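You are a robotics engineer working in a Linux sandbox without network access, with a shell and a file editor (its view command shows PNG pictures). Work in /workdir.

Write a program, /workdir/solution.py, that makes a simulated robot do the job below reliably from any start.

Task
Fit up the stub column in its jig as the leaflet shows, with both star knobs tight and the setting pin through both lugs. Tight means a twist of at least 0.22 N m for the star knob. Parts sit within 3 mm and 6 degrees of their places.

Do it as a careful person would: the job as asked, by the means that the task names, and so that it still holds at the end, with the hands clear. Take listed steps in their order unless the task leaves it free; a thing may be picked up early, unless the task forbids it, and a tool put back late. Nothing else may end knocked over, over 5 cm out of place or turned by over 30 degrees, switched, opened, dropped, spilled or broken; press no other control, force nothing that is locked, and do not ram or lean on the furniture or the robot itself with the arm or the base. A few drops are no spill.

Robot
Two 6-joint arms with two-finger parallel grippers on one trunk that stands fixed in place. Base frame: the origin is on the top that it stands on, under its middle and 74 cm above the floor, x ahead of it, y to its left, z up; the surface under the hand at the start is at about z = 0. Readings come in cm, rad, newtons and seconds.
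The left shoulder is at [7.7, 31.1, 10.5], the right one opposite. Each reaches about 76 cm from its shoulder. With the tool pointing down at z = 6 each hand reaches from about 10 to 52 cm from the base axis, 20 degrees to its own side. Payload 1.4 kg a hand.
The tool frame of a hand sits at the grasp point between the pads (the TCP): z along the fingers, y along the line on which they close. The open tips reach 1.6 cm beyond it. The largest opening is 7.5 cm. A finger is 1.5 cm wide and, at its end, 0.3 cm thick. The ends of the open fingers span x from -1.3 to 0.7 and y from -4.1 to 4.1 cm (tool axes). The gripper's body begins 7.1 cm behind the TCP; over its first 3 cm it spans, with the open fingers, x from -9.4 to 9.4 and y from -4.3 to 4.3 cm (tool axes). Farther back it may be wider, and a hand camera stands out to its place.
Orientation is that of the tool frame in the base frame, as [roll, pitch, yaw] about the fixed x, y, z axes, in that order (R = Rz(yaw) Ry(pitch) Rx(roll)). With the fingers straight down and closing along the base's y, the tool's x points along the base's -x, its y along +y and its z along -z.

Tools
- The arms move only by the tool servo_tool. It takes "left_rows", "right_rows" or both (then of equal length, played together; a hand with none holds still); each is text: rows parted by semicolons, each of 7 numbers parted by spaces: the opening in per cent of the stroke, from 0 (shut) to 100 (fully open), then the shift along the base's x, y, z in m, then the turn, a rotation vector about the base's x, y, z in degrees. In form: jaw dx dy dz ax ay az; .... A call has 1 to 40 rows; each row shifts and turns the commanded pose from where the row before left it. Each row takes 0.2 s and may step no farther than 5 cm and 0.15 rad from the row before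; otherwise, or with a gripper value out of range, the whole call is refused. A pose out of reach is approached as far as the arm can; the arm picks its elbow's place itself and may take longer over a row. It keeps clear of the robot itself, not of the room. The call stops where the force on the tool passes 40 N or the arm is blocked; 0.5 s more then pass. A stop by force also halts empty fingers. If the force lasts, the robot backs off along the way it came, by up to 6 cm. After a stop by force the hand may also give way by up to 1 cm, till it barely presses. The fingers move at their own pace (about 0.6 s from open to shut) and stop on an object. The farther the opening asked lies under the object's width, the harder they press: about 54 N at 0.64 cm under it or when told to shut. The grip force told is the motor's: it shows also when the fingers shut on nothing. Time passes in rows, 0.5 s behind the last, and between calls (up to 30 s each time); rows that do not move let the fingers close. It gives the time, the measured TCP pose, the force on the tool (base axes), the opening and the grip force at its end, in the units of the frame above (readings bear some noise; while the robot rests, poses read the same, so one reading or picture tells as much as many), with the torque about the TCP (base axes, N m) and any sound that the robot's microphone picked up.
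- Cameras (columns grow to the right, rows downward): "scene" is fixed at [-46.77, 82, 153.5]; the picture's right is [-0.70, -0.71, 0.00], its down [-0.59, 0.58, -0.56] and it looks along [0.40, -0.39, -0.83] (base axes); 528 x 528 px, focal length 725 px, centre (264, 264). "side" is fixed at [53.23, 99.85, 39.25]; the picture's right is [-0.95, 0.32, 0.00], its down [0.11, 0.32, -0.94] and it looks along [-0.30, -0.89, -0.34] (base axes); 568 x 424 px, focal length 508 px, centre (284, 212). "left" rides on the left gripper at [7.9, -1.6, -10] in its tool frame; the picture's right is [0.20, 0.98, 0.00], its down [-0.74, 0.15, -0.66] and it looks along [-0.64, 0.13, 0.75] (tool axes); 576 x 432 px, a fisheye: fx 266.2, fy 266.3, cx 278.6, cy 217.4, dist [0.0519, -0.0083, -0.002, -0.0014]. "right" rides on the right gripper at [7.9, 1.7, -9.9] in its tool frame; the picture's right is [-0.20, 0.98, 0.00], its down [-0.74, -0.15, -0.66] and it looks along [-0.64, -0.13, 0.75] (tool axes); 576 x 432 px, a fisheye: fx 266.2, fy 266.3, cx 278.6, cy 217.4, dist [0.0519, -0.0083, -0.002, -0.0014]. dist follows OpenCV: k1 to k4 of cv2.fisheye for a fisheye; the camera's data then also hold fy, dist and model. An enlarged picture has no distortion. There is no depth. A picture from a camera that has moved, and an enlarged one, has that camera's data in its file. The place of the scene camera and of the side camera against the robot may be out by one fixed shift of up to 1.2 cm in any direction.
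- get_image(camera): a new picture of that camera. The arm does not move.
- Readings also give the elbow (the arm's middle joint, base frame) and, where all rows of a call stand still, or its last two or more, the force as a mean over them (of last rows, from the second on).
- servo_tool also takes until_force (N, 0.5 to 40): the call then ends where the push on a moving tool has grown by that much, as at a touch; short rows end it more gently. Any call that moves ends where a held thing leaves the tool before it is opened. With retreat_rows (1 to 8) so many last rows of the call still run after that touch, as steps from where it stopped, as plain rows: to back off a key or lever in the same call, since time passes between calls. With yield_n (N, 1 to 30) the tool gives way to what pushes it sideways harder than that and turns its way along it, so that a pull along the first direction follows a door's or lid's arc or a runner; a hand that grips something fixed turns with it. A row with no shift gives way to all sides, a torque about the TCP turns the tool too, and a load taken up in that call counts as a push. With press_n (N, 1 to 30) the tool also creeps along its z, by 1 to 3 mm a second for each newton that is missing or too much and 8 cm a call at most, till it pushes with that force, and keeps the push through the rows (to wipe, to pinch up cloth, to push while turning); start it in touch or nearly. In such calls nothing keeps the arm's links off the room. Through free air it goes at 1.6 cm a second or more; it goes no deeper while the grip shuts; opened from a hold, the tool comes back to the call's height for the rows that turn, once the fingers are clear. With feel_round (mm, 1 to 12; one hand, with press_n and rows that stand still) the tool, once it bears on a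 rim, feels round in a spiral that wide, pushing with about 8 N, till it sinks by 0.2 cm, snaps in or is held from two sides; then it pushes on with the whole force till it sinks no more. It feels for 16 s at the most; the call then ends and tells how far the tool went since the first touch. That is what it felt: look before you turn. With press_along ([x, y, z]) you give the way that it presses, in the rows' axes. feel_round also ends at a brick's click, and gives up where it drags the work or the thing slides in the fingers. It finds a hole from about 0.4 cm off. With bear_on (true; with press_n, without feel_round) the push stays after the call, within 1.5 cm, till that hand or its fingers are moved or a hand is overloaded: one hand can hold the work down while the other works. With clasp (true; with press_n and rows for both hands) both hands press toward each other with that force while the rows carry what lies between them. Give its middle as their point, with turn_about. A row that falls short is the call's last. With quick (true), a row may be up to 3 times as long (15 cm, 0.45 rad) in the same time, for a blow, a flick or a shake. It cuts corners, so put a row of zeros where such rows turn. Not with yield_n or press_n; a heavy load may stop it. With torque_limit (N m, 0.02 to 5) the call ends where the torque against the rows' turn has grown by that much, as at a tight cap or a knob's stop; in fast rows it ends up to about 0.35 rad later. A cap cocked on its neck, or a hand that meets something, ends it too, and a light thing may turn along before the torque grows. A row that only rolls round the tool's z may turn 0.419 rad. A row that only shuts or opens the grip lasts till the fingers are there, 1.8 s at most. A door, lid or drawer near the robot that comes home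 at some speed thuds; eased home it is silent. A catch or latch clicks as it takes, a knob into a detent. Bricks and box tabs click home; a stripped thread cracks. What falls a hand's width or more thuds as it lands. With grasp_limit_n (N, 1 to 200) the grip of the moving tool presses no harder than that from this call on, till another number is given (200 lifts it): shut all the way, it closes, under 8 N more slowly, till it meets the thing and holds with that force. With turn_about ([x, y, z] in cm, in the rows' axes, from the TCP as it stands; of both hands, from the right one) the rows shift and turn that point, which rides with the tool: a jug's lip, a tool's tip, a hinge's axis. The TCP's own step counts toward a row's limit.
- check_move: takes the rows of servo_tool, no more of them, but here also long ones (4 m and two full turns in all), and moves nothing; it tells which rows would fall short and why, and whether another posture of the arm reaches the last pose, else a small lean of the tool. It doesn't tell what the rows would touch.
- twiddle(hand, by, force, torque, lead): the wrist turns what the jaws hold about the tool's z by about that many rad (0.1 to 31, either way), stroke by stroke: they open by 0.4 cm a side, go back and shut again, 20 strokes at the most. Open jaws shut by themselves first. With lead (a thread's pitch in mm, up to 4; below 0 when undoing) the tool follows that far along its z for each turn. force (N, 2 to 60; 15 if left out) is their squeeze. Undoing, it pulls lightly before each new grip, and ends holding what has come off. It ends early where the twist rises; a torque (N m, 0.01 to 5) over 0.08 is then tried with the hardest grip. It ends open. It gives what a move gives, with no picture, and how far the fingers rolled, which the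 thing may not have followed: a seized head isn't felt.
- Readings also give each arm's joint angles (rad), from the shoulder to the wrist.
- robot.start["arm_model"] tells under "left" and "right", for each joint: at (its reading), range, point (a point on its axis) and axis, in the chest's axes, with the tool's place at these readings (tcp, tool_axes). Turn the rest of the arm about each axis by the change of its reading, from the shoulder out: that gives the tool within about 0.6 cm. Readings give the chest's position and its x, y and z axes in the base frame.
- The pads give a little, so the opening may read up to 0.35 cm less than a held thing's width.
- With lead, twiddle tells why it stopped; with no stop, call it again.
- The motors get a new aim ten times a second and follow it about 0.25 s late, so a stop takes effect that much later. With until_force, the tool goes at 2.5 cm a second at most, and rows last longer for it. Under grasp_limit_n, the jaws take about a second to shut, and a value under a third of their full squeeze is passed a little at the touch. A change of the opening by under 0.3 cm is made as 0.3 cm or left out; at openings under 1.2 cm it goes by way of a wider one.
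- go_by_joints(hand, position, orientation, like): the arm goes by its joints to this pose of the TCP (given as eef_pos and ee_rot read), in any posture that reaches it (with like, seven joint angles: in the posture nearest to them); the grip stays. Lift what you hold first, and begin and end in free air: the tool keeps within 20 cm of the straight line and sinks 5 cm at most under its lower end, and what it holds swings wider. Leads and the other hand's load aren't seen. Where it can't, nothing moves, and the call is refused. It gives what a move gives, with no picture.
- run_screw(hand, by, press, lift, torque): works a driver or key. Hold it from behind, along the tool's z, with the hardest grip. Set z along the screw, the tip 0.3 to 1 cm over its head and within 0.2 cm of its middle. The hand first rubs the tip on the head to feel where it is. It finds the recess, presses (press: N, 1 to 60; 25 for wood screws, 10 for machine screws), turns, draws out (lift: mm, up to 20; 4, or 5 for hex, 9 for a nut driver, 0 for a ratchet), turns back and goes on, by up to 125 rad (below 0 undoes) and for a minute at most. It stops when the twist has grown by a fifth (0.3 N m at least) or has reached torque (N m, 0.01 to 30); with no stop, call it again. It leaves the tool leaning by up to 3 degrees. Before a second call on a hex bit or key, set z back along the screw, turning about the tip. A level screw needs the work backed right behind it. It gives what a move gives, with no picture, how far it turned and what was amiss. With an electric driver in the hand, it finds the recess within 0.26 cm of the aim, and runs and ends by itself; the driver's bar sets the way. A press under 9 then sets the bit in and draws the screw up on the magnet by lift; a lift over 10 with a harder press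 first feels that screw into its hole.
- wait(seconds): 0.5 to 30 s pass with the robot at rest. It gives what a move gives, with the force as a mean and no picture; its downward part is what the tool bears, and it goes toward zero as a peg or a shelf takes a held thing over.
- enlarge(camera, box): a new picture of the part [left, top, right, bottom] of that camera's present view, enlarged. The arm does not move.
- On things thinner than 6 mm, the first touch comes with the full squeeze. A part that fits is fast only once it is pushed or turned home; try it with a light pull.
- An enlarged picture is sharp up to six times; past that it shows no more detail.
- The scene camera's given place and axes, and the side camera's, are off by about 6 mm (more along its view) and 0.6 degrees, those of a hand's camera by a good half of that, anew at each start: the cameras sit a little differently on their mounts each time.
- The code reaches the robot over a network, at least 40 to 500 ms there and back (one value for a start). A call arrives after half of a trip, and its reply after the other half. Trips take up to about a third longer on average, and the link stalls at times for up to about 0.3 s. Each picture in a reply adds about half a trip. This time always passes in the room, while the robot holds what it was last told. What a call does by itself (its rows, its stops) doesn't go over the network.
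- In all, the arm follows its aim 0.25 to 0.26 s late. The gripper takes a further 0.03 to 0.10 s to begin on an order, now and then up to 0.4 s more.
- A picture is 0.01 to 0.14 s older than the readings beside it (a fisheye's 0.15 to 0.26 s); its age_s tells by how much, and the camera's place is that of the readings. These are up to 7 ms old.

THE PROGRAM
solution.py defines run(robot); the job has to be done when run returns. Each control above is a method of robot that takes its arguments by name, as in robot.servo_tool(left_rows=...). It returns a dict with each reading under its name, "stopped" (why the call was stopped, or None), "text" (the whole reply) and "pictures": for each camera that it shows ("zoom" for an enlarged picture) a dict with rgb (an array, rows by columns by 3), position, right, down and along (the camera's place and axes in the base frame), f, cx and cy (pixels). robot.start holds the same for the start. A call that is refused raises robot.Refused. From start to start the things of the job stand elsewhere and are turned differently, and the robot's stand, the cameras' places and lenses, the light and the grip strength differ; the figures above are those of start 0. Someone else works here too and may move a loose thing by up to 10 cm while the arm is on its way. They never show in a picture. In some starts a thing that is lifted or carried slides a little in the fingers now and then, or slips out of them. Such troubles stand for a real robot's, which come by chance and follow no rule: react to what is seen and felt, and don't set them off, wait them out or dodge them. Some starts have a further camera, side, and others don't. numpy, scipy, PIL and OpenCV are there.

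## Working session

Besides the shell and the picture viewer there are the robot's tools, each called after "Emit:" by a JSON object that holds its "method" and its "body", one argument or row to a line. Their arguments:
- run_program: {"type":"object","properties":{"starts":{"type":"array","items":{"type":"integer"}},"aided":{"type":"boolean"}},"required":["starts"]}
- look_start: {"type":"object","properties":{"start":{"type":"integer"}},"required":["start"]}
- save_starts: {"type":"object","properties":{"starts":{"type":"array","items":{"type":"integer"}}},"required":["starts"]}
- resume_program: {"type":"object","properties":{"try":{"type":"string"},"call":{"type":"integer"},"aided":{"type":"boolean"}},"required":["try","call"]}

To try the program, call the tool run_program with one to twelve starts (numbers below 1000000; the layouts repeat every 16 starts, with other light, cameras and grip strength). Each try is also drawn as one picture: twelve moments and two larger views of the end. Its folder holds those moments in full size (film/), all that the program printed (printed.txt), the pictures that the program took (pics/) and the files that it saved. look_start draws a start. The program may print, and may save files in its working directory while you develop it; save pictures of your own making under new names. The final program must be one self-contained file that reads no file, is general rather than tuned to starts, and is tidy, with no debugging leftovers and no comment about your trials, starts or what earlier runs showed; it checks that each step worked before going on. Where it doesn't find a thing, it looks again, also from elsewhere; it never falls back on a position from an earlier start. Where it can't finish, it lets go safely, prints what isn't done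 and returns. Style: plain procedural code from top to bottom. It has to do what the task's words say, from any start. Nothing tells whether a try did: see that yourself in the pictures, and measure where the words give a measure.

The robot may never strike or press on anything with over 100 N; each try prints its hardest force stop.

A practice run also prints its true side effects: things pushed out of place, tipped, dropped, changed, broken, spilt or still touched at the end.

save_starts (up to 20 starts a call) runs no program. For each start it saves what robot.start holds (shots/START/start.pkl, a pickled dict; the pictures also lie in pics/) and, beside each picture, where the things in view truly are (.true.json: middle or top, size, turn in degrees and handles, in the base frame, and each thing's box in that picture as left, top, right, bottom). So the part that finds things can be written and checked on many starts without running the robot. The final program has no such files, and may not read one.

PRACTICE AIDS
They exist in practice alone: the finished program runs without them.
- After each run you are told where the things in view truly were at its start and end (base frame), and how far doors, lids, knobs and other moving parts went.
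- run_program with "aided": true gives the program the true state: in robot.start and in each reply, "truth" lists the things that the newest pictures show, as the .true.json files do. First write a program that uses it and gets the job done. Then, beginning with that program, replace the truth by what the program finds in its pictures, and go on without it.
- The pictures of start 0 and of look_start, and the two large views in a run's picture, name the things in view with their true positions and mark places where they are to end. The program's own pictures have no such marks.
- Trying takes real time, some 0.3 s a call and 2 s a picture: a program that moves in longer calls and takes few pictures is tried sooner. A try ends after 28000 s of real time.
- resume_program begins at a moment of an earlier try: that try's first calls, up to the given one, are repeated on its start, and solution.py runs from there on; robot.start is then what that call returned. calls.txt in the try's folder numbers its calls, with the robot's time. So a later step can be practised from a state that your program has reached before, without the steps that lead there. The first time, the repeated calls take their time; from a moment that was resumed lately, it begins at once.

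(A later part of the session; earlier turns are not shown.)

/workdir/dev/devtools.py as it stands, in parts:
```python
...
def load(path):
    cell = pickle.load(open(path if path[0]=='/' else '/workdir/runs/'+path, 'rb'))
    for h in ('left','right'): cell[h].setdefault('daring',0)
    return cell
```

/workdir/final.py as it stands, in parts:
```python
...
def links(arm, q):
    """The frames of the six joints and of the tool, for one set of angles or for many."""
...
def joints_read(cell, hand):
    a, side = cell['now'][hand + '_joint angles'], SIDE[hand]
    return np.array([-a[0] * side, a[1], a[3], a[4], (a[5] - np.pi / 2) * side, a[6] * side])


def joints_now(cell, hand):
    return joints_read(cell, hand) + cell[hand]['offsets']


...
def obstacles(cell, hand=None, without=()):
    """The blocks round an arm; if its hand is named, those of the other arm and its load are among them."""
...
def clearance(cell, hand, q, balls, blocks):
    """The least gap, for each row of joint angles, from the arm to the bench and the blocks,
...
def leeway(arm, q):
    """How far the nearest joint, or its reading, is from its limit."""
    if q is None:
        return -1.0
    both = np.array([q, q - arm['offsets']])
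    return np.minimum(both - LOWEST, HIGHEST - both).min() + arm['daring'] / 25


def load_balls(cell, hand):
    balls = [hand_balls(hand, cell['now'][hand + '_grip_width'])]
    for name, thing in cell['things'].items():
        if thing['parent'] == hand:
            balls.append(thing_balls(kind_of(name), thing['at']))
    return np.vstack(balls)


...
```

Emit:
{"method": "run_program", "body": {
  "starts": [311,317,315,308,310,305,334,307]
}}

```text
start 311: the program ran to its end; ended at 3031 s after 1770 calls; force stops 0; side effects: none; picture: runs/043_start311/film.png
truly, at the start (base frame, cm): sole plate middle [33.1, 31.1, 2.3], turned -70.0 degrees; slotted head plate middle [45.3, 35.5, 2.3], turned -70.0 degrees; square post middle [51.0, 49.8, 5.3], turned -132.0 degrees; stiffener gusset middle [19.3, -18.9, 4.7], turned -165.0 degrees; stiffener gusset middle [20.6, -23.7, 4.7], turned -165.0 degrees; stiffener gusset middle [21.9, -28.5, 4.7], turned -165.0 degrees; stiffener gusset middle [23.2, -33.4, 4.7], turned -165.0 degrees; fork lug middle [27.5, -16.7, 3.9], turned -165.0 degrees; fork lug middle [28.8, -21.5, 3.9], turned -165.0 degrees; setting pin middle [30.9, -29.2, 3.4], turned -75.0 degrees; clamp strap middle [21.2, 50.4, 0.5], turned -145.0 degrees; clamp strap middle [14.4, 35.0, 0.5], turned -77.0 degrees; star knob middle [43.8, 8.0, 1.2], turned 17.0 degrees; star knob middle [15.2, -5.4, 1.2], turned -131.0 degrees; plate rest middle [38.0, 32.9, 1.0], turned -70.0 degrees; gusset holder middle [25.3, -25.0, 1.6], turned -75.0 degrees
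truly, at the end (base frame, cm): sole plate middle [32.0, 5.0, 2.3], turned -90.0 degrees; slotted head plate middle [32.0, 5.1, 12.3], turned -90.0 degrees; square post middle [32.0, 5.0, 7.3], turned 90.0 degrees; stiffener gusset middle [36.4, 5.1, 5.3], turned 0.0 degrees; stiffener gusset middle [27.5, 5.0, 5.3], turned 180.0 degrees; stiffener gusset middle [32.0, 0.5, 5.3], turned -90.0 degrees; stiffener gusset middle [32.0, 9.5, 5.3], turned 90.0 degrees; fork lug middle [30.4, 5.0, 14.5], turned -90.0 degrees; fork lug middle [33.6, 5.0, 14.5], turned -90.0 degrees; setting pin middle [32.1, 5.0, 15.1], turned -91.0 degrees; clamp strap middle [27.5, -4.0, 3.1], turned 90.0 degrees; clamp strap middle [36.5, 14.1, 3.1], turned 90.0 degrees; star knob middle [27.5, -4.0, 4.8], turned -27.0 degrees; star knob middle [36.5, 14.0, 4.8], turned -89.0 degrees; plate rest middle [38.0, 32.9, 1.0], turned -70.0 degrees; stub column leaflet middle [59.4, -5.4, 13.3], turned -85.0 degrees

start 317: the program ran to its end; ended at 3165 s after 1761 calls; force stops 0; side effects: none; picture: runs/043_start317/film.png
truly, at the start (base frame, cm): sole plate middle [51.1, 45.4, 2.3], turned -129.0 degrees; slotted head plate middle [61.2, 37.2, 2.3], turned -129.0 degrees; square post middle [82.3, 39.7, 5.3], turned 68.0 degrees; stiffener gusset middle [26.7, 2.9, 4.7], turned 144.0 degrees; stiffener gusset middle [23.7, -1.2, 4.7], turned 144.0 degrees; stiffener gusset middle [20.7, -5.2, 4.7], turned 144.0 degrees; stiffener gusset middle [17.8, -9.2, 4.7], turned 144.0 degrees; fork lug middle [33.5, -2.1, 3.9], turned 144.0 degrees; fork lug middle [30.5, -6.2, 3.9], turned 144.0 degrees; setting pin middle [25.8, -12.6, 3.4], turned -126.0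 degrees; clamp strap middle [68.8, 52.5, 0.5], turned 57.0 degrees; clamp strap middle [46.6, 58.2, 0.5], turned 51.0 degrees; star knob middle [34.0, -25.9, 1.2], turned 91.0 degrees; star knob middle [50.1, 1.4, 1.2], turned 117.0 degrees; plate rest middle [55.2, 42.1, 1.0], turned -129.0 degrees; gusset holder middle [25.6, -5.7, 1.6], turned -126.0 degrees
truly, at the end (base frame, cm): sole plate middle [40.3, 16.2, 2.3], turned 135.0 degrees; slotted head plate middle [40.3, 16.3, 12.3], turned -135.0 degrees; square post middle [40.3, 16.3, 7.3], turned 45.0 degrees; stiffener gusset middle [43.5, 19.4, 5.3], turned 46.0 degrees; stiffener gusset middle [37.1, 13.1, 5.3], turned -135.0 degrees; stiffener gusset middle [37.1, 19.4, 5.3], turned 136.0 degrees; stiffener gusset middle [43.5, 13.1, 5.3], turned -45.0 degrees; fork lug middle [41.5, 15.2, 14.5], turned -135.0 degrees; fork lug middle [39.2, 17.4, 14.5], turned -135.0 degrees; setting pin middle [40.3, 16.3, 15.1], turned -132.0 degrees; clamp strap middle [49.9, 19.5, 3.1], turned 46.0 degrees; clamp strap middle [30.7, 13.1, 3.1], turned 45.0 degrees; star knob middle [49.9, 19.4, 4.8], turned -126.0 degrees; star knob middle [30.8, 13.1, 4.8], turned 173.0 degrees; gusset holder middle [25.6, -5.7, 1.6], turned -126.0 degrees; plate rest middle [55.2, 42.1, 1.0], turned -129.0 degrees

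start 315: the program ran to its end; ended at 2904 s after 1860 calls; force stops 0; side effects: none; picture: runs/043_start315/film.png
truly, at the start (base frame, cm): sole plate middle [30.9, 50.3, 2.3], turned -88.0 degrees; slotted head plate middle [43.9, 50.7, 2.3], turned -88.0 degrees; square post middle [57.5, 59.2, 5.3], turned 50.0 degrees; stiffener gusset middle [13.8, -2.1, 4.7], turned -144.0 degrees; stiffener gusset middle [16.8, -6.1, 4.7], turned -144.0 degrees; stiffener gusset middle [19.7, -10.2, 4.7], turned -144.0 degrees; stiffener gusset middle [22.7, -14.2, 4.7], turned -144.0 degrees; fork lug middle [20.7, 2.9, 3.9], turned -144.0 degrees; fork lug middle [23.6, -1.2, 3.9], turned -144.0 degrees; setting pin middle [28.3, -7.6, 3.4], turned -54.0 degrees; clamp strap middle [9.3, 58.4, 0.5], turned 9.0 degrees; clamp strap middle [12.2, 49.7, 0.5], turned 79.0 degrees; star knob middle [48.3, 19.5, 1.2], turned -158.0 degrees; star knob middle [40.1, -9.2, 1.2], turned 56.0 degrees; plate rest middle [36.1, 50.4, 1.0], turned -88.0 degrees; stub column leaflet middle [63.7, 21.8, 13.3], turned -88.0 degrees
truly, at the end (base frame, cm): sole plate middle [32.0, 25.0, 2.3], turned 180.0 degrees; slotted head plate middle [32.0, 24.9, 12.3], turned 90.0 degrees; square post middle [32.0, 24.9, 7.3], turned -90.0 degrees; stiffener gusset middle [36.4, 25.0, 5.3], turned 1.0 degrees; stiffener gusset middle [31.9, 29.5, 5.3], turned 90.0 degrees; stiffener gusset middle [32.0, 20.5, 5.3], turned -89.0 degrees; stiffener gusset middle [27.5, 25.0, 5.3], turned -180.0 degrees; fork lug middle [30.4, 24.9, 14.5], turned 90.0 degrees; fork lug middle [33.5, 25.0, 14.5], turned -90.0 degrees; setting pin middle [32.0, 24.9, 15.1],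 turned 89.0 degrees; clamp strap middle [36.4, 34.0, 3.1], turned 90.0 degrees; clamp strap middle [27.4, 16.0, 3.1], turned -90.0 degrees; star knob middle [36.5, 34.0, 4.8], turned -37.0 degrees; star knob middle [27.5, 16.0, 4.8], turned 39.0 degrees; plate rest middle [36.1, 50.5, 1.0], turned -88.0 degrees; gusset holder middle [21.6, -5.7, 1.6], turned -54.0 degrees

start 308: the program ran to its end; ended at 2539 s after 1428 calls; force stops 0; side effects: none; picture: runs/043_start308/film.png
truly, at the start (base frame, cm): sole plate middle [24.7, 29.1, 2.3], turned -85.0 degrees; slotted head plate middle [37.6, 30.1, 2.3], turned -85.0 degrees; square post middle [29.1, 43.9, 5.3], turned -44.0 degrees; stiffener gusset middle [29.5, -18.4, 4.7], turned -172.0 degrees; stiffener gusset middle [30.3, -23.3, 4.7], turned -172.0 degrees; stiffener gusset middle [31.0, -28.2, 4.7], turned -172.0 degrees; stiffener gusset middle [31.7, -33.2, 4.7], turned -172.0 degrees; fork lug middle [37.9, -17.1, 3.9], turned -172.0 degrees; fork lug middle [38.6, -22.1, 3.9], turned -172.0 degrees; setting pin middle [39.8, -30.0, 3.4], turned -82.0 degrees; clamp strap middle [50.4, 47.0, 0.5], turned -68.0 degrees; clamp strap middle [12.1, 48.4, 0.5], turned -131.0 degrees; star knob middle [40.8, 3.8, 1.2], turned -150.0 degrees; star knob middle [20.8, -23.2, 1.2], turned 69.0 degrees; gusset holder middle [34.8, -25.2, 1.6], turned -82.0 degrees; plate rest middle [29.9, 29.5, 1.0], turned -85.0 degrees
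truly, at the end (base frame, cm): sole plate middle [27.0, 5.0, 2.3], turned 0.0 degrees; slotted head plate middle [27.1, 5.1, 12.3], turned -91.0 degrees; square post middle [27.0, 5.0, 7.3], turned -91.0 degrees; stiffener gusset middle [27.0, 0.5, 5.3], turned -90.0 degrees; stiffener gusset middle [31.4, 5.0, 5.3], turned 0.0 degrees; stiffener gusset middle [27.0, 9.5, 5.3], turned 90.0 degrees; stiffener gusset middle [22.5, 5.0, 5.3], turned 180.0 degrees; fork lug middle [25.4, 5.0, 14.5], turned -91.0 degrees; fork lug middle [28.6, 5.0, 14.5], turned -91.0 degrees; setting pin middle [27.0, 5.0, 15.1], turned -92.0 degrees; clamp strap middle [31.5, 14.1, 3.1], turned 90.0 degrees; clamp strap middle [22.5, -4.0, 3.1], turned 90.0 degrees; star knob middle [31.5, 14.0, 4.8], turned -79.0 degrees; star knob middle [22.5, -4.0, 4.8], turned 38.0 degrees; plate rest middle [29.9, 29.5, 1.0], turned -85.0 degrees; stub column leaflet middle [58.2, 11.7, 13.3], turned -90.0 degrees

start 310: the program ran to its end; ended at 3233 s after 1641 calls; force stops 0; side effects: none; picture: runs/043_start310/film.png
truly, at the start (base frame, cm): sole plate middle [33.7, 30.1, 2.3], turned -88.0 degrees; slotted head plate middle [46.7, 30.4, 2.3], turned -88.0 degrees; square post middle [44.0, 47.7, 5.3], turned -53.0 degrees; stiffener gusset middle [16.3, -20.2, 4.7], turned -158.0 degrees; stiffener gusset middle [18.3, -24.8, 4.7], turned -158.0 degrees; stiffener gusset middle [20.2, -29.4, 4.7], turned -158.0 degrees; stiffener gusset middle [22.1, -34.0, 4.7], turned -158.0 degrees; fork lug middle [24.2, -16.9, 3.9], turned -158.0 degrees; fork lug middle [26.1, -21.6, 3.9], turned -158.0 degrees; setting pin middle [29.1, -29.0, 3.4], turned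 -68.0 degrees; clamp strap middle [12.6, 15.3, 0.5], turned -102.0 degrees; clamp strap middle [35.6, 56.0, 0.5], turned 86.0 degrees; star knob middle [45.7, -15.2, 1.2], turned -12.0 degrees; star knob middle [47.2, 3.5, 1.2], turned 120.0 degrees; plate rest middle [38.9, 30.2, 1.0], turned -88.0 degrees; gusset holder middle [23.1, -25.5, 1.6], turned -68.0 degrees
truly, at the end (base frame, cm): sole plate middle [32.0, 5.0, 2.3], turned 180.0 degrees; slotted head plate middle [32.0, 5.0, 12.3], turned -90.0 degrees; square post middle [32.0, 5.0, 7.3], turned -90.0 degrees; stiffener gusset middle [36.4, 5.0, 5.3], turned 0.0 degrees; stiffener gusset middle [27.5, 5.0, 5.3], turned 179.0 degrees; stiffener gusset middle [32.0, 0.5, 5.3], turned -90.0 degrees; stiffener gusset middle [32.0, 9.5, 5.3], turned 90.0 degrees; fork lug middle [33.6, 5.0, 14.5], turned -90.0 degrees; fork lug middle [30.4, 5.0, 14.5], turned -90.0 degrees; setting pin middle [31.9, 5.0, 15.1], turned -91.0 degrees; clamp strap middle [36.6, 14.0, 3.1], turned -90.0 degrees; clamp strap middle [27.5, -3.9, 3.1], turned -89.0 degrees; star knob middle [27.5, -4.0, 4.8], turned -21.0 degrees; star knob middle [36.5, 14.0, 4.8], turned 153.0 degrees; plate rest middle [38.9, 30.2, 1.0], turned -88.0 degrees; gusset holder middle [23.1, -25.5, 1.6], turned -68.0 degrees

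start 305: the program ran to its end; ended at 2784 s after 1739 calls; force stops 0; side effects: none; picture: runs/043_start305/film.png
truly, at the start (base frame, cm): sole plate middle [29.9, 23.7, 2.3], turned -89.0 degrees; slotted head plate middle [42.9, 23.9, 2.3], turned -89.0 degrees; square post middle [58.9, 42.2, 5.3], turned -131.0 degrees; stiffener gusset middle [24.6, -22.3, 4.7], turned -170.0 degrees; stiffener gusset middle [25.5, -27.3, 4.7], turned -170.0 degrees; stiffener gusset middle [26.4, -32.2, 4.7], turned -170.0 degrees; stiffener gusset middle [27.3, -37.1, 4.7], turned -170.0 degrees; fork lug middle [32.9, -20.8, 3.9], turned -170.0 degrees; fork lug middle [33.8, -25.7, 3.9], turned -170.0 degrees; setting pin middle [35.2, -33.6, 3.4], turned -80.0 degrees; clamp strap middle [15.5, 8.7, 0.5], turned -14.0 degrees; clamp strap middle [18.1, 36.0, 0.5], turned -118.0 degrees; star knob middle [51.6, -37.0, 1.2], turned 91.0 degrees; star knob middle [49.5, -26.9, 1.2], turned 109.0 degrees; plate rest middle [35.2, 23.8, 1.0], turned -89.0 degrees; gusset holder middle [30.0, -29.0, 1.6], turned -80.0 degrees
truly, at the end (base frame, cm): sole plate middle [32.0, 0.0, 2.3], turned -90.0 degrees; slotted head plate middle [31.9, 0.0, 12.3], turned -90.0 degrees; square post middle [31.9, -0.1, 7.3], turned 90.0 degrees; stiffener gusset middle [32.0, -4.5, 5.3], turned -90.0 degrees; stiffener gusset middle [27.5, 0.0, 5.3], turned 180.0 degrees; stiffener gusset middle [32.0, 4.5, 5.3], turned 90.0 degrees; stiffener gusset middle [36.5, 0.0, 5.3], turned 0.0 degrees; fork lug middle [30.3, -0.1, 14.5], turned -90.0 degrees; fork lug middle [33.5, 0.0, 14.5], turned -90.0 degrees; setting pin middle [32.0, 0.0, 15.1],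 turned -89.0 degrees; clamp strap middle [27.6, -9.0, 3.1], turned 90.0 degrees; clamp strap middle [36.4, 9.0, 3.1], turned 90.0 degrees; star knob middle [36.5, 9.0, 4.8], turned 30.0 degrees; star knob middle [27.5, -9.0, 4.8], turned -140.0 degrees; gusset holder middle [30.0, -29.0, 1.6], turned -80.0 degrees; plate rest middle [35.2, 23.8, 1.0], turned -89.0 degrees

start 334: the program ran to its end; ended at 2547 s after 1559 calls; force stops 0; side effects: none; picture: runs/043_start334/film.png
truly, at the start (base frame, cm): sole plate middle [23.6, 42.4, 2.3], turned -100.0 degrees; slotted head plate middle [36.4, 40.1, 2.3], turned -100.0 degrees; square post middle [54.7, 53.7, 5.3], turned -72.0 degrees; stiffener gusset middle [28.2, -10.6, 4.7], turned -167.0 degrees; stiffener gusset middle [29.3, -15.5, 4.7], turned -167.0 degrees; stiffener gusset middle [30.4, -20.4, 4.7], turned -167.0 degrees; stiffener gusset middle [31.5, -25.3, 4.7], turned -167.0 degrees; fork lug middle [36.5, -8.8, 3.9], turned -167.0 degrees; fork lug middle [37.5, -13.7, 3.9], turned -167.0 degrees; setting pin middle [39.3, -21.5, 3.4], turned -77.0 degrees; clamp strap middle [7.9, 51.7, 0.5], turned -23.0 degrees; clamp strap middle [33.2, 59.6, 0.5], turned 2.0 degrees; star knob middle [49.2, 11.0, 1.2], turned -117.0 degrees; star knob middle [57.2, -13.2, 1.2], turned 175.0 degrees; gusset holder middle [33.9, -17.0, 1.6], turned -77.0 degrees; plate rest middle [28.8, 41.5, 1.0], turned -100.0 degrees
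truly, at the end (base frame, cm): sole plate middle [32.0, 15.0, 2.3], turned -180.0 degrees; slotted head plate middle [32.0, 15.1, 12.3], turned 90.0 degrees; square post middle [32.0, 15.0, 7.3], turned -90.0 degrees; stiffener gusset middle [32.0, 19.5, 5.3], turned 91.0 degrees; stiffener gusset middle [31.9, 10.5, 5.3], turned -90.0 degrees; stiffener gusset middle [27.5, 15.0, 5.3], turned 180.0 degrees; stiffener gusset middle [36.5, 15.0, 5.3], turned 1.0 degrees; fork lug middle [30.4, 15.1, 14.5], turned -90.0 degrees; fork lug middle [33.7, 15.1, 14.5], turned -90.0 degrees; setting pin middle [32.1, 15.1, 15.1], turned -90.0 degrees; clamp strap middle [36.4, 23.9, 3.1], turned 90.0 degrees; clamp strap middle [27.5, 6.0, 3.1], turned -90.0 degrees; star knob middle [27.5, 6.0, 4.8], turned -138.0 degrees; star knob middle [36.5, 24.0, 4.8], turned -139.0 degrees; plate rest middle [28.8, 41.5, 1.0], turned -100.0 degrees; stub column leaflet middle [64.0, 13.7, 13.3], turned -92.0 degrees

start 307: the program ran to its end; ended at 2867 s after 1966 calls; force stops 0; side effects: none; picture: runs/043_start307/film.png
truly, at the start (base frame, cm): sole plate middle [34.5, 53.1, 2.3], turned -90.0 degrees; slotted head plate middle [47.5, 53.1, 2.3], turned -90.0 degrees; square post middle [46.9, 72.7, 5.3], turned -36.0 degrees; stiffener gusset middle [15.4, -0.5, 4.7], turned -159.0 degrees; stiffener gusset middle [17.2, -5.2, 4.7], turned -159.0 degrees; stiffener gusset middle [19.0, -9.8, 4.7], turned -159.0 degrees; stiffener gusset middle [20.8, -14.5, 4.7], turned -159.0 degrees; fork lug middle [23.2, 2.6, 3.9], turned -159.0 degrees; fork lug middle [25.0, -2.1, 3.9], turned -159.0 degrees; setting pin middle [27.9, -9.6,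 3.4], turned -69.0 degrees; clamp strap middle [48.6, 36.0, 0.5], turned 29.0 degrees; clamp strap middle [21.4, 64.4, 0.5], turned 6.0 degrees; star knob middle [37.5, 7.1, 1.2], turned 161.0 degrees; star knob middle [50.0, 4.8, 1.2], turned 136.0 degrees; stub column leaflet middle [66.1, 28.7, 13.3], turned -91.0 degrees; plate rest middle [39.7, 53.1, 1.0], turned -90.0 degrees
truly, at the end (base frame, cm): sole plate middle [32.0, 25.0, 2.3], turned -180.0 degrees; slotted head plate middle [32.1, 25.1, 12.3], turned 90.0 degrees; square post middle [32.1, 25.0, 7.3], turned -90.0 degrees; stiffener gusset middle [32.0, 29.5, 5.3], turned 90.0 degrees; stiffener gusset middle [36.5, 25.0, 5.3], turned 1.0 degrees; stiffener gusset middle [32.1, 20.5, 5.3], turned -90.0 degrees; stiffener gusset middle [27.6, 25.0, 5.3], turned -180.0 degrees; fork lug middle [30.5, 25.1, 14.5], turned -90.0 degrees; fork lug middle [33.7, 25.1, 14.5], turned -90.0 degrees; setting pin middle [32.1, 25.1, 15.1], turned 89.0 degrees; clamp strap middle [27.5, 16.1, 3.1], turned -90.0 degrees; clamp strap middle [36.4, 34.0, 3.1], turned 90.0 degrees; star knob middle [36.5, 34.0, 4.8], turned -80.0 degrees; star knob middle [27.5, 16.0, 4.8], turned -139.0 degrees; gusset holder middle [22.0, -6.0, 1.6], turned -69.0 degrees; plate rest middle [39.7, 53.1, 1.0], turned -90.0 degrees
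```

```bash
cd /workdir; cat > dev/T <<'EOF'
#!/bin/bash
# T RUN : one line of counts for each start, and its troubles
for d in /workdir/runs/$1_*; do f=$d/log.txt
echo "$(basename $d) MB $(grep -o 'MB [0-9]*' $f | tail -1 | cut -c4-) retries $(grep -c '^  seat [1-9]' $f) slid $(grep -c '^SLID' $f) stops $(grep -c '^STOP' $f) hunts $(grep -c '^RECOGNISE' $f) drag $(grep -c '^DRAG\|^FETCH' $f) meet $(grep -c '^MEET' $f) picks $(grep -c '^PICK' $f) touch $(grep -c '^TOUCH' $f) torque $(grep '^  torque' $f | awk '$2>0.52{printf "%s ",$2}') | $(grep '^TRUE' $f | tail -1 | sed 's/np.float64//g' | cut -c1-5,6-200 | python -c "
import sys,re; print(' '.join(f'{float(x):.2f}' for x in re.findall(r'-?\d+\.\d*',sys.stdin.read())))")"
grep '^TROUBLE' $f | cut -c9-90 | sort | uniq -c; cat $d/printed.txt; done
EOF
chmod +x dev/T; dev/T 043
```

```text
043_start305 MB 432 retries 4 slid 2 stops 2 hunts 2 drag 0 meet 0 picks 20 touch 2 torque 0.6 0.58  | 0.85 0.16 0.10 0.00 -0.05 3.15
      1 the knob 1 is not where it was None 
043_start307 MB 416 retries 10 slid 3 stops 2 hunts 0 drag 0 meet 0 picks 16 touch 1 torque 0.6 0.56  | 0.80 0.35 0.13 0.02 0.02 3.15
      3 something holds the pin up None 
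      1 the gusset 3 did not go into its place None 
      1 the right arm falls short None 
043_start308 MB 434 retries 0 slid 8 stops 3 hunts 2 drag 0 meet 0 picks 17 touch 1 torque 0.58 0.55  | 0.85 0.16 0.05 -0.04 0.08 3.14
      1 the left arm was stopped on its way stopped in row 8 (left hand): the held thing l
043_start310 MB 427 retries 1 slid 0 stops 2 hunts 0 drag 0 meet 0 picks 20 touch 1 torque 0.66 0.65  | 0.79 0.10 0.04 0.01 0.09 3.15
043_start311 MB 427 retries 2 slid 2 stops 3 hunts 4 drag 1 meet 0 picks 19 touch 1 torque 0.58 0.55  | 0.84 0.33 0.16 -0.03 -0.09 3.13
      1 the left arm was stopped on its way stopped in row 6 (left hand): the held thing l
043_start315 MB 427 retries 8 slid 4 stops 5 hunts 4 drag 0 meet 0 picks 19 touch 1 torque 0.57 0.64  | 0.77 0.42 0.25 0.00 -0.05 3.18
      1 the left arm was stopped on its way stopped in row 10 (left hand): the arm was blo
      1 the left arm was stopped on its way stopped in row 9 (left hand): the held thing l
      1 the right arm was stopped on its way stopped in row 7 (right hand): the held thing
043_start317 MB 441 retries 2 slid 0 stops 2 hunts 4 drag 2 meet 0 picks 17 touch 1 torque 0.58 0.54  | 0.87 0.25 0.01 -0.02 0.05 3.15
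043_start334 MB 434 retries 3 slid 0 stops 2 hunts 2 drag 0 meet 0 picks 17 touch 2 torque 0.53 0.56  | 0.67 0.18 0.17 -0.05 -0.05 3.15
      1 the knob 2 is not where it was None 
```

```bash
cd /workdir; dev/D 043_start315 100 200 | grep -v ^RECOG | grep -B2 -A2 TROUBLE; grep -B3 -A3 "arm was blo" runs/043_start315/log.txt | cut -c1-330 | head -20; echo; dev/D 043_start307 100 120 | tail -22
```

```text
PICK sole left lean 0 cost 1.89 t 229.8
STOP left stopped in row 9 (left hand): the held thing left the tool; the commanded pose is now the measured one [0.1, 0.4, -0.2] [32.76, 47.52, 13.37]
TROUBLE the left arm was stopped on its way stopped in row 9 (left hand): the held thing left the tool; the commanded pose is now the measured one ight_elbow: [-0.49, -26.4, 35.2]
PICK sole left lean 10 cost 3.03 t 314.9
DONE sole t 383.1
--
SLID post [ 1.38  0.05  0.35  0.81 -0.07  0.65]
STOP left stopped in row 10 (left hand): the arm was blocked; the commanded pose is now the measured one [0.0, 0.7, -2.4] [51.58, 53.54, 29.01]
TROUBLE the left arm was stopped on its way stopped in row 10 (left hand): the arm was blocked; the commanded pose is now the measured one 26.4, 35.2]
DONE post t 1448.0
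PICK post left lean 15 cost 3.25 t 1448.0
--
PICK pin right lean 32 cost 4.0 t 2584.0
STOP right stopped in row 7 (right hand): the held thing left the tool; the commanded pose is now the measured one [2.6, 2.0, 1.5] [26.73, 1.91, 11.27]
TROUBLE the right arm was stopped on its way stopped in row 7 (right hand): the held thing left the tool; the commanded pose is now the measured one  -29.3, 36.88]
PICK pin right lean 0 cost 6.4 t 2693.6
DONE pin t 2822.8
AGAIN post post 0.61 0.61 147.91 151.4
look 112 post post=0.61/711 hand [0. 0. 0. 0. 0. 0.]
   moved post [ 0.05  0.01 -0.    0.03 -0.1   0.09]
STOP left stopped in row 10 (left hand): the arm was blocked; the commanded pose is now the measured one [0.0, 0.7, -2.4] [51.58, 53.54, 29.01]
TROUBLE the left arm was stopped on its way stopped in row 10 (left hand): the arm was blocked; the commanded pose is now the measured one 26.4, 35.2]
left joints allow a turn about the tool's z of: [2.269, -1.92]
chest position: [0.01, -0.01, 10.51]
chest axes: [[1.0, 0.0, -0.0001], [0.0, 1.0, -0.0001], [0.0001, 0.0001, 1.0]]
stops so far: 1
stopped in row 10 (left hand): the arm was blocked; the commanded pose is now the measured one
== checkpoint trouble 1 call 759 time 1411.3 MB 427
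   swings [ 0.02  0.05 -0.03]
   slide 0.25 0.64 106.7 100.19

SLID gusset 1 [ 0.04  0.    0.3  -0.26  1.89  0.49]
DONE gusset 1 t 1595.3
PICK gusset 2 left lean 0 cost 4.13 t 1595.3
DONE gusset 2 t 1698.4
PICK gusset 3 right lean 45 cost 2.33 t 1698.4
SLID gusset 3 [0.47 0.04 0.29 0.23 3.31 0.47]
TROUBLE the gusset 3 did not go into its place None 
DONE gusset 3 t 2156.8
PICK head left lean 12 cost 4.39 t 2156.8
DONE head t 2242.5
PICK lug 2 right lean 58 cost 4.61 t 2242.5
TROUBLE the right arm falls short None 
DONE lug 2 t 2396.0
PICK lug 1 right lean 58 cost 4.64 t 2396.0
SLID lug 1 [ 0.32  0.01  0.03  0.55 -1.34 -0.05]
DONE lug 1 t 2500.9
PICK pin right lean 45 cost 3.72 t 2500.9
TROUBLE something holds the pin up None 
TROUBLE something holds the pin up None 
TROUBLE something holds the pin up None 
PICK pin right lean 32 cost 6.32 t 2646.0
DONE pin t 2771.2
```

```bash
cd /workdir; awk '/PICK pin/{c=1} c' runs/043_start307/log.txt | grep -v "^  miss\|slide\|^AGAIN\|moved" | cut -c1-150 | sed -n 6,50p
```

```text
look 271 pin holr=0.59/575 pinn=0.82/140 hand [ 0.   -0.   -0.01 -0.05  0.   -0.  ]
  gripped [-0.04 -0.03 -0.12 -1.14  0.08 -0.26]
look 272 pin pinn=0.84/113 hand [0. 0. 0. 0. 0. 0.]
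look 273 head jigg=0.69/254 head=0.57/48 pinn=0.59/19 hand [-0.06  0.04  0.06  0.22 -0.14  0.27]
look 274 pin pinn=0.83/124 hand [0. 0. 0. 0. 0. 0.]
== checkpoint carried pin call 1691 time 2540.4 MB 416
   held up 0.91 [-0.21  0.86  0.25  0.01  0.01 -0.01]
look 275 head jigg=0.73/220 head=0.66/86 pinn=0.75/90 hand [-0.06  0.01 -0.04  0.03  0.03 -0.01]
  lined 1.68 1.64 [-7.42 -1.61 -0.5  -1.54  0.07  0.55]
TROUBLE something holds the pin up None 
== checkpoint trouble 2 call 1697 time 2545.3 MB 416
look 276 head jigg=0.72/249 head=0.63/54 pinn=0.63/18 hand [-0.09  0.05  0.06  0.26 -0.12  0.31]
look 277 pin pinn=0.83/126 hand [0. 0. 0. 0. 0. 0.]
== checkpoint carried pin call 1704 time 2552.6 MB 416
   held up 0.94 [-0.04  0.94 -0.    0.01  0.02 -0.01]
look 278 head jigg=0.74/210 head=0.73/126 pinn=0.80/114 hand [-0.03  0.03 -0.04 -0.03  0.02 -0.02]
  lined 1.29 2.24 [-7.67 -1.29  0.38 -1.12 -1.1   1.6 ]
TROUBLE something holds the pin up None 
== checkpoint trouble 3 call 1710 time 2557.3 MB 416
look 279 head jigg=0.70/244 head=0.67/63 pinn=0.58/18 hand [-0.13  0.07  0.08  0.25 -0.17  0.28]
look 280 pin pinn=0.85/127 hand [0. 0. 0. 0. 0. 0.]
== checkpoint carried pin call 1717 time 2564.4 MB 416
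   held up 1.32 [ 0.05  1.12 -0.71  0.    0.02 -0.02]
look 281 head jigg=0.71/207 head=0.73/180 pinn=0.84/115 hand [-0.01 -0.   -0.07 -0.02 -0.01 -0.04]
  lined 1.51 2.34 [-7.86 -0.99  1.11 -0.6  -1.16  1.95]
TROUBLE something holds the pin up None 
== checkpoint trouble 4 call 1722 time 2568.4 MB 416
  stand 0.3
  stand 0.58
  stand 0.95
  stand 1.26
  stand 1.52
  stand 1.8
  stand 2.13
  stand 2.32
  stand 2.67
  stand 3.05
  stand 3.24
  stand 3.56
  stand 3.82
  stand 4.22
  stand 4.46
  stand 4.76
  stand 5.04
  stand 5.43
```

```bash
cd /workdir; cat > /tmp/e2.py <<'EOF'
import sys; sys.path.insert(0,'/workdir/dev')
from handle import *
from devtools import load
np.set_printoptions(precision=2,suppress=True,linewidth=160)
for f,hand in [(f'043_start307/cell_trouble{k}.pkl','right') for k in (1,2,3,4)]+[('043_start315/cell_trouble1.pkl','left')]:
    cell=load(f); q=joints_now(cell,hand); now=cell['now']
    print(f[-12:], 'q',q,'read',joints_read(cell,hand),'leeway',round(leeway(cell[hand],q),2),'clear',clearance(cell,hand,q,load_balls(cell,hand),obstacles(cell,hand)), 'F',now[hand+'_wrist_force'],now[hand+'_eef_pos'])
print(LOWEST,HIGHEST)
EOF
cd /tmp && python /tmp/e2.py; cd /workdir; grep -h "held up" runs/043_*/log.txt runs/038_*/log.txt | cut -c1-60 | awk '{printf "%s | ", $0} NR%3==0{print ""}'
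```

```text
trouble1.pkl q [0.96 0.94 0.5  0.86 0.53 0.34] read [0.96 0.94 0.48 0.92 0.53 0.25] leeway 0.44 clear [0.49] F [-0.9, -0.1, -0.5] [34.36, 23.09, 17.38]
trouble2.pkl q [ 1.42  0.63  1.12  0.79 -0.71 -1.39] read [ 1.42  0.62  1.1   0.85 -0.71 -1.48] leeway 0.58 clear [-1.47] F [0.8, 2.4, -0.7] [21.75, 22.72, 14.67]
trouble3.pkl q [ 1.42  0.61  1.12  0.79 -0.72 -1.39] read [ 1.42  0.6   1.11  0.85 -0.72 -1.48] leeway 0.58 clear [-1.37] F [0.3, 2.8, -1.0] [21.56, 22.53, 15.54]
trouble4.pkl q [ 1.43  0.59  1.12  0.8  -0.72 -1.39] read [ 1.43  0.59  1.1   0.86 -0.73 -1.48] leeway 0.58 clear [-1.34] F [0.5, 2.8, -0.2] [21.34, 22.4, 16.31]
trouble1.pkl q [0.43 0.22 1.28 0.66 0.23 0.12] read [0.43 0.21 1.31 0.51 0.2  0.16] leeway 0.88 clear [8.96] F [0.0, 0.7, -2.4] [51.58, 53.54, 29.01]
[-2.5  -1.54  0.04 -1.54 -1.54 -2.06] [2.5  2.06 3.05 1.54 1.54 2.06]
   held up 0.78 [-0.02 -0.04  0.4  -0.   -0.01  0.01] |    held up 1.18 [ 0.18  0.02  1.58  0.   -0.02 -0.  ] |    held up 1.64 [ 0.49  0.45  1.59  0.02 -0.02 -0.  ] | 
   held up 1.49 [ 0.49  0.66  1.54  0.04 -0.04  0.01] |    held up 1.36 [ 0.5   0.47  1.53  0.03 -0.04 -0.  ] |    held up 0.93 [-0.86  0.61  0.19 -0.    0.01  0.02] | 
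   held up 1.01 [-0.84  0.58  0.22  0.02  0.01  0.03] |    held up 0.95 [-0.84  0.59  0.21  0.01 -0.    0.02] |    held up 0.9 [ 0.38  0.45  0.61  0.03 -0.03 -0.01] | 
   held up 0.91 [ 0.39  0.3   0.82  0.03 -0.01 -0.01] |    held up 0.81 [ 0.29  0.19  0.81  0.01 -0.02 -0.01] |    held up 0.91 [ 0.36  0.21  0.86  0.02 -0.02 -0.  ] | 
   held up 1.25 [ 0.1  -0.22 -0.54 -0.05  0.01 -0.01] |    held up 1.07 [-0.19 -0.35 -0.99 -0.05  0.02 -0.01] |    held up 0.9 [-0.24 -0.33 -0.75 -0.04  0.02 -0.  ] | 
   held up 0.95 [ 0.02  0.83  0.27  0.04 -0.03  0.01] |    held up 0.96 [-0.21  0.67  0.62  0.05 -0.01  0.02] |    held up 0.91 [-0.26  0.66  0.6   0.05 -0.    0.02] | 
   held up 0.85 [-0.3   0.64  0.61  0.03 -0.01  0.02] |    held up 0.85 [-0.47  0.63  0.67  0.03 -0.01  0.02] |    held up 0.86 [-0.68  0.54  0.3  -0.    0.01  0.01] | 
   held up 0.77 [-0.58  0.44  0.47  0.01  0.01  0.02] |    held up 0.82 [ 0.82 -0.12  0.47  0.01 -0.02 -0.  ] |    held up 0.81 [ 0.2  -0.05 -0.57 -0.01  0.   -0.  ] | 
   held up 0.91 [-0.21  0.86  0.25  0.01  0.01 -0.01] |    held up 0.94 [-0.04  0.94 -0.    0.01  0.02 -0.01] |    held up 1.32 [ 0.05  1.12 -0.71  0.    0.02 -0.02] | 
   held up 1.02 [ 0.02 -0.93 -0.54 -0.03  0.01 -0.01] |    held up 1.0 [-0.08 -0.8  -0.65 -0.03  0.01 -0.01] |    held up 1.02 [-0.14 -0.83 -0.65 -0.03  0.01 -0.  ] | 
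   held up 1.03 [-0.11 -0.82 -0.66 -0.03  0.01  0.  ] |    held up 0.83 [-0.34 -0.19  0.65  0.01  0.    0.01] |    held up 0.77 [-0.68 -0.   -0.67  0.01 -0.01  0.08] | 
   held up 1.12 [-0.6  -0.62 -0.57  0.03 -0.02  0.08] |    held up 1.37 [ 0.53  0.46  1.64  0.   -0.    0.02] |    held up 0.79 [ 0.09  0.1  -0.63 -0.02 -0.   -0.  ] | 
   held up 0.76 [-0.23  0.11  0.79  0.02 -0.01  0.  ] |    held up 0.85 [-0.17 -0.11  0.5   0.01  0.   -0.  ] |    held up 0.8 [-0.25 -0.07 -1.1  -0.02  0.01  0.  ] | 
   held up 0.82 [-0.16  0.28 -0.82 -0.    0.01  0.01] |    held up 0.84 [-0.17  0.29 -0.83 -0.    0.01 -0.01] |    held up 0.79 [ 0.53 -0.06  0.7   0.   -0.04  0.  ] | 
   held up 1.13 [-0.01  0.04  0.44  0.01 -0.01 -0.  ] |    held up 0.94 [-0.11 -0.04  0.54 -0.   -0.01 -0.  ] |    held up 1.15 [-0.01 -0.07  0.13 -0.   -0.   -0.01] | 
   held up 0.91 [-0.04 -0.06 -0.49 -0.    0.01  0.  ] |    held up 0.82 [ 0.04 -0.15 -0.45 -0.    0.01  0.01] |    held up 0.87 [ 0.35  0.19 -0.61 -0.01  0.   -0.01] | 
   held up 1.58 [ 0.43  0.19  1.49  0.01 -0.03  0.  ] |    held up 1.64 [ 0.66  0.3   1.52  0.02 -0.04  0.01] |    held up 1.36 [ 0.6   0.36  1.5   0.02 -0.04 -0.  ] | 
   held up 1.38 [ 0.2   0.15  1.58  0.01 -0.02  0.  ] |    held up 1.3 [ 0.6   0.22  1.53  0.01 -0.05 -0.  ] |    held up 1.4 [ 0.32  0.08  1.49  0.02 -0.04  0.  ] | 
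   held up 1.04 [-0.75 -0.35  0.01  0.01 -0.02  0.09] |    held up 0.94 [-1.02 -0.61 -0.61  0.02 -0.01  0.08] |    held up 0.87 [-0.54 -0.55 -0.02  0.01 -0.03  0.06] | 
   held up 0.75 [-0.67 -0.45 -0.08 -0.01 -0.    0.04] |    held up 1.04 [-0.63 -0.64 -0.1   0.02 -0.02  0.1 ] |    held up 0.87 [-0.59 -0.72  0.83 -0.01 -0.02  0.04] | 
   held up 0.83 [-0.7  -0.61 -0.24  0.01 -0.    0.04] |    held up 1.51 [ 0.35  0.17  1.53  0.02 -0.03  0.  ] |    held up 1.61 [ 0.6   0.39  1.64  0.02 -0.03 -0.  ] | 
   held up 1.53 [ 0.41  0.24  1.58  0.02 -0.03 -0.  ] |    held up 1.37 [ 0.38  0.25  1.58  0.02 -0.03  0.  ] |    held up 0.76 [ 0.02  0.04  0.5   0.02 -0.    0.  ] | 
   held up 0.8 [-0.05  0.3   0.64  0.01 -0.01  0.01] |    held up 0.9 [-0.03  0.15  0.56  0.   -0.01  0.01] |    held up 1.01 [-0.14  0.19  0.9   0.01 -0.02 -0.  ] | 
   held up 0.79 [-0.02 -0.09  0.88  0.   -0.02 -0.01] | 
```

```bash
cd /workdir; sed -n '1,/^def obstacles/p' dev/arm.py | grep -v "^$" | sed -n '8,100p' | cut -c1-190; cat > /tmp/e2.py <<'EOF'
import sys; sys.path.insert(0,'/workdir/dev')
from handle import *
from devtools import load
np.set_printoptions(precision=1,suppress=True,linewidth=160)
for f,hand in [(f'043_start307/cell_trouble{k}.pkl','right') for k in (1,2)]:
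    cell=load(f); q=joints_now(cell,hand); balls=load_balls(cell,hand)
    for fr,half in obstacles(cell,hand):
        g=clearance(cell,hand,q,balls,[(fr,half)])[0]
        if g<1.5: print(f[-12:],g,fr[:3,3],half)
    print(clearance(cell,hand,q,balls,[]), [M[:3,3] for M in links(cell[hand],q)], [M[:3,3] for M in links(cell['left'],joints_now(cell,'left'))])
EOF
cd /tmp && python /tmp/e2.py
```

```text
    b for side in BOTH for b in (block(6, 30 * side, 10.2, 10.2, 0, 12.2), block(6, 30 * side, 8.4, 23.4, 0, 7.1))]
ARM_BALLS = {1: [(0, 0, 0, 5.5), (0, 0, 5, 5), (0, 0, 10, 4.3), (0, 0, 16, 4.3), (0, 0, 21, 4.3)],
             2: [(0, 0, 0, 5.2), (5, 0, 5, 4.6), (11, 0, 6, 4), (17, 0, 6, 4), (24.5, 0, 6, 4.6)],
             3: [(0, 0, -7.4, 4.6), (4, 0, -7.4, 3.6), (-4, 0, -7.4, 3.6)]}
class Trouble(Exception):
    """A step did not work."""
def other(hand):
    return 'right' if hand == 'left' else 'left'
def kind_of(name):
    return name.split()[0]
def hand_balls(hand, opening):
    """Balls, as x, y, z and radius in the tool frame, that wrap the gripper and its camera."""
    z = np.r_[np.arange(1.6, -2, -0.45), -2.6, -3.4, -4.4, -5.4]
    front, back, inner, outer = (np.interp(z, *np.array(FINGER).T[[0, k]]) for k in range(1, 5))
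    front = np.maximum(front, 0.5)
    balls = [np.c_[x, side * (opening / 2 + y), z, 0 * z] for side in BOTH
             for x, y in ((front, inner), (front, outer), (back, inner), (back, inner + 0.3), ((front + back) / 2, outer * 0.8))]
    balls.append([(x, y, -7.4, 1.1) for x in np.linspace(-8.5, 0, 6) for y in np.linspace(-4, 4, 6)])
    balls.append([(0, side * (opening / 2 + 1.7), -6.8, 1.1) for side in BOTH])
    balls.append([(-4.4, 0, z, 3.6) for z in (-11, -14, -17)])
    balls.append([(x, -SIDE[hand] * (0.2 * x), z, r) for x, z, r in ((1, -11, 1.8), (3.5, -11, 1.5), (5.8, -11, 1.6), (8.3, -10.5, 2.1))])
    return np.vstack(balls)
def thing_balls(kind, M):
    points = []
    for frame, half in BLOCKS[kind]:
        grid = np.meshgrid(*(np.linspace(-h, h, int(np.ceil(h / 0.8)) + 1) for h in half))
        grid = np.stack(grid, -1).reshape(-1, 3)
        points.append(apply(M @ frame, grid[(np.abs(grid) > half - 1e-6).sum(1) > 1]))
    points = np.vstack(points)
    return np.c_[points, np.zeros(len(points))]
def carried(frames, balls):
    balls = np.asarray(balls, float)
    centres = balls[:, :3] @ frames[:, :3, :3].transpose(0, 2, 1) + frames[:, None, :3, 3]
    return np.concatenate([centres, np.tile(balls[:, 3:], (len(frames), 1, 1))], 2)
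def joints_read(cell, hand):
    a, side = cell['now'][hand + '_joint angles'], SIDE[hand]
    return np.array([-a[0] * side, a[1], a[3], a[4], (a[5] - np.pi / 2) * side, a[6] * side])
def joints_now(cell, hand):
    return joints_read(cell, hand) + cell[hand]['offsets']
def tool_now(cell, hand):
    """Where the tool truly is: the readings, with the joints' offsets and what the last look added."""
    arm, q, drift = cell[hand], joints_read(cell, hand), cell[hand]['drift']
    tool = tool_read(cell['now'], hand) @ inverse(links(DRAWN[hand], q)[-1]) @ links(arm, q + arm['offsets'])[-1]
    return pose(tool[:3, 3] + drift[:3, 3], drift[:3, :3] @ tool[:3, :3])
def hand_blocks(hand, opening, tool):
    """Blocks that wrap a gripper and its camera."""
    blocks = [block(-4.3, 0, 10.6, 10.4, -9, -6.3, tool), block(-4.4, 0, 7.2, 7.2, -20, -9, tool), block(5, -SIDE[hand], 11, 5, -13, -8.4, tool)]
    for low, high in itertools.pairwise((-6.3, -4.6, -3.1, -1.8, -0.7, 0.2, 1, 1.8)):
        back, outer = (np.interp(0.7 * low + 0.3 * high, *np.array(FINGER).T[[0, k]]) for k in (2, 4))
        blocks += [block((0.45 + back) / 2, side * (opening + outer) / 2, 0.45 - back, outer, low, high, tool) for side in BOTH]
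    return blocks
def arm_blocks(cell, hand, q):
    frames = links(cell[hand], q)
    return [block(0, 0, 10, 10, -5, 31, frames[1]), block(11, 0, 36, 10, -4, 11, frames[2]),
            block(0, 0, 15, 10, -12, 4, frames[3])] + hand_blocks(hand, cell['now'][hand + '_grip_width'], frames[6])
def obstacles(cell, hand=None, without=()):
trouble1.pkl 0.4858842245148329 [32.1 25.1 12.3] [4.7 2.8 0.3]
trouble1.pkl 1.0890178450867491 [32.1 25.1  7. ] [2.5 2.5 5. ]
trouble1.pkl 0.6860435619012148 [32.1 25.1 12.3] [2.5 1.  0.3]
[8.8] [array([  4.8, -29.7,  10.9]), array([  6. , -28.1,  10.9]), array([ 18.3, -10.7,  26.4]), array([31.9,  8.5, 35.7]), array([35.1, 13. , 30.8]), array([35.1, 13. , 30.8]), array([34.1, 23.8, 17.7])] [array([ 5.7, 30. , 10.4]), array([ 7.4, 31. , 10.4]), array([-0.4, 26.6, 35.3]), array([19.8, 37.9, 45.3]), array([23.1, 39.7, 39. ]), array([23.1, 39.7, 39. ]), array([27. , 41.7, 22.5])]
trouble2.pkl -1.4725610184974198 [ 3.5 28.8 22.7] [ 5.  5. 18.]
trouble2.pkl 1.006910460986811 [32.2 25.1 12.3] [4.7 2.8 0.3]
trouble2.pkl 0.96325493844636 [30.6 25.1 14.5] [2.2 0.3 2.5]
[3.1] [array([  4.8, -29.7,  10.9]), array([  5.2, -27.7,  10.9]), array([  7.5, -12.5,  32.3]), array([11.3, 12.4, 34. ]), array([12. , 16.6, 27.9]), array([12. , 16.6, 27.9]), array([20.3, 23.6, 14.8])] [array([ 5.7, 30. , 10.4]), array([ 7.4, 31. , 10.4]), array([-0.4, 26.6, 35.3]), array([19.8, 37.9, 45.3]), array([23.1, 39.7, 38.9]), array([23.1, 39.7, 38.9]), array([27. , 41.7, 22.5])]
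```

```bash
cd /workdir; awk '/PICK gusset 3/{c=1} /DONE gusset 3/{c=0} c' runs/043_start307/log.txt | grep -B1 "^  seat \|^SLID\|^TROUB" | grep "lined\|seat\|SLID\|TROUB" | cut -c1-100; echo; dev/A 043_start315 2>/dev/null | head -0; grep "^PICK\|^  seat seen" runs/043_start315/log.txt | awk '/^PICK/{p=$0;n=0} /seen/{n++; if(n==2)print p, prev; if(n>=2)print $0; prev=$0}' | cut -c1-130
```

```text
SLID gusset 3 [0.47 0.04 0.29 0.23 3.31 0.47]
  lined 0.43 0.68 [ 0.19  0.24  0.79 -3.82  2.68 -0.47]
  seat 0 [ 0.19  0.24  0.71 -0.21  0.77 -0.37] [-0.7, -7.1, 3.8]
  seat seen [ 0.16  0.29  0.74  0.31  0.63 -0.12]
  lined 0.31 0.54 [ 0.14 -0.04  0.61  3.74  2.55  0.04]
  seat 1 [ 0.15 -0.1   0.59  0.99  0.64 -0.05] [-3.0, -8.3, 2.2]
  seat seen [ 0.22 -0.05  0.63 -0.21  0.39 -0.03]
  lined 0.1 0.44 [ 0.1  -0.11  0.8  -4.07  2.72 -0.22]
  seat 2 [ 0.14  0.03  0.61 -0.15  1.42  0.39] [0.6, -5.9, 1.8]
  seat seen [0.11 0.02 0.66 0.49 1.21 0.22]
  lined 0.23 0.62 [0.07 0.14 0.97 4.18 3.54 0.13]
  seat 3 [ 0.15 -0.05  0.7   1.07  1.96  0.45] [-1.2, -2.2, 0.2]
  seat seen [ 0.12 -0.21  0.76  0.08  1.84  0.31]
  lined 0.41 0.9 [ 0.18  0.02  0.64 -4.12  2.14 -0.15]
  seat 4 [ 0.2   0.04  0.58 -0.64  0.35  0.16] [-1.9, -6.7, 1.4]
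  seat seen [ 0.19  0.01  0.63 -0.42  0.28  0.18]
  lined 0.06 0.42 [ 0.07  0.1   0.9   4.39  2.85 -0.18]
  seat 5 [ 0.08 -0.25  0.7   0.48  0.85  0.14] [-5.4, -10.0, -1.4]
  seat seen [ 0.1  -0.29  0.73 -0.41  0.72 -0.09]
TROUBLE the gusset 3 did not go into its place None 
  lined 0.28 0.43 [ 0.09  0.1   0.75 -3.8   2.68 -0.12]
  seat 0 [ 0.11  0.05  0.64 -1.07  1.19  0.39] [-0.3, -4.5, 1.8]
  seat seen [ 0.08  0.04  0.66 -0.46  1.25  0.46]
  lined 0.1 0.26 [ 0.06  0.13  0.78  4.    3.08 -0.36]
  seat 1 [ 0.07 -0.13  0.64  0.78  0.67  0.24] [-1.4, -4.9, -0.3]
  seat seen [ 0.06 -0.1   0.65 -0.07  1.25  0.08]
  lined 0.11 0.31 [ 0.07 -0.05  0.88 -3.99  3.31  0.08]
  seat 2 [ 0.02 -0.08  0.64 -0.3   1.66  0.37] [0.1, -1.7, 1.4]
  seat seen [ 0.07  0.03  0.64 -0.08  1.85  0.28]
  lined 0.07 0.17 [ 0.33  0.06  0.89  3.98  3.   -0.27]
  seat 3 [0.3  0.   0.15 0.48 1.08 0.38] [-4.6, -6.0, -3.6]
  seat seen [ 0.33 -0.01  0.21  0.5   0.58  0.37]

PICK post left lean 15 cost 3.25 t 1448.0   seat seen [-0.1  -0.25  0.56  0.48 -0.12  0.4 ]
  seat seen [ 0.01 -0.03 -0.02  0.64  0.6  -0.13]
PICK gusset 4 left lean 45 cost 4.83 t 1616.7   seat seen [-0.21  0.52  0.59  0.9   1.56 -0.7 ]
  seat seen [-0.2  -0.14  0.6  -0.11  2.09 -0.2 ]
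  seat seen [-0.21  0.42  0.61  0.67  2.66 -0.23]
  seat seen [ 0.01 -0.02  0.07  0.58  1.59 -0.01]
PICK gusset 2 left lean 0 cost 4.56 t 1785.9   seat seen [-0.02 -0.3   0.56 -1.5   0.63  0.16]
  seat seen [ 0.16  0.04  0.6  -0.54  0.25 -0.11]
  seat seen [ 0.02  0.02  0.03 -0.82  1.11 -0.13]
PICK lug 1 right lean 58 cost 6.77 t 2423.5   seat seen [ 0.74 -0.01  0.56 -1.6  -1.73  0.57]
  seat seen [ 0.06 -0.5   0.61 -1.26 -1.45 -0.29]
  seat seen [-0.04  0.03  0.06 -1.02 -0.33 -0.49]
```

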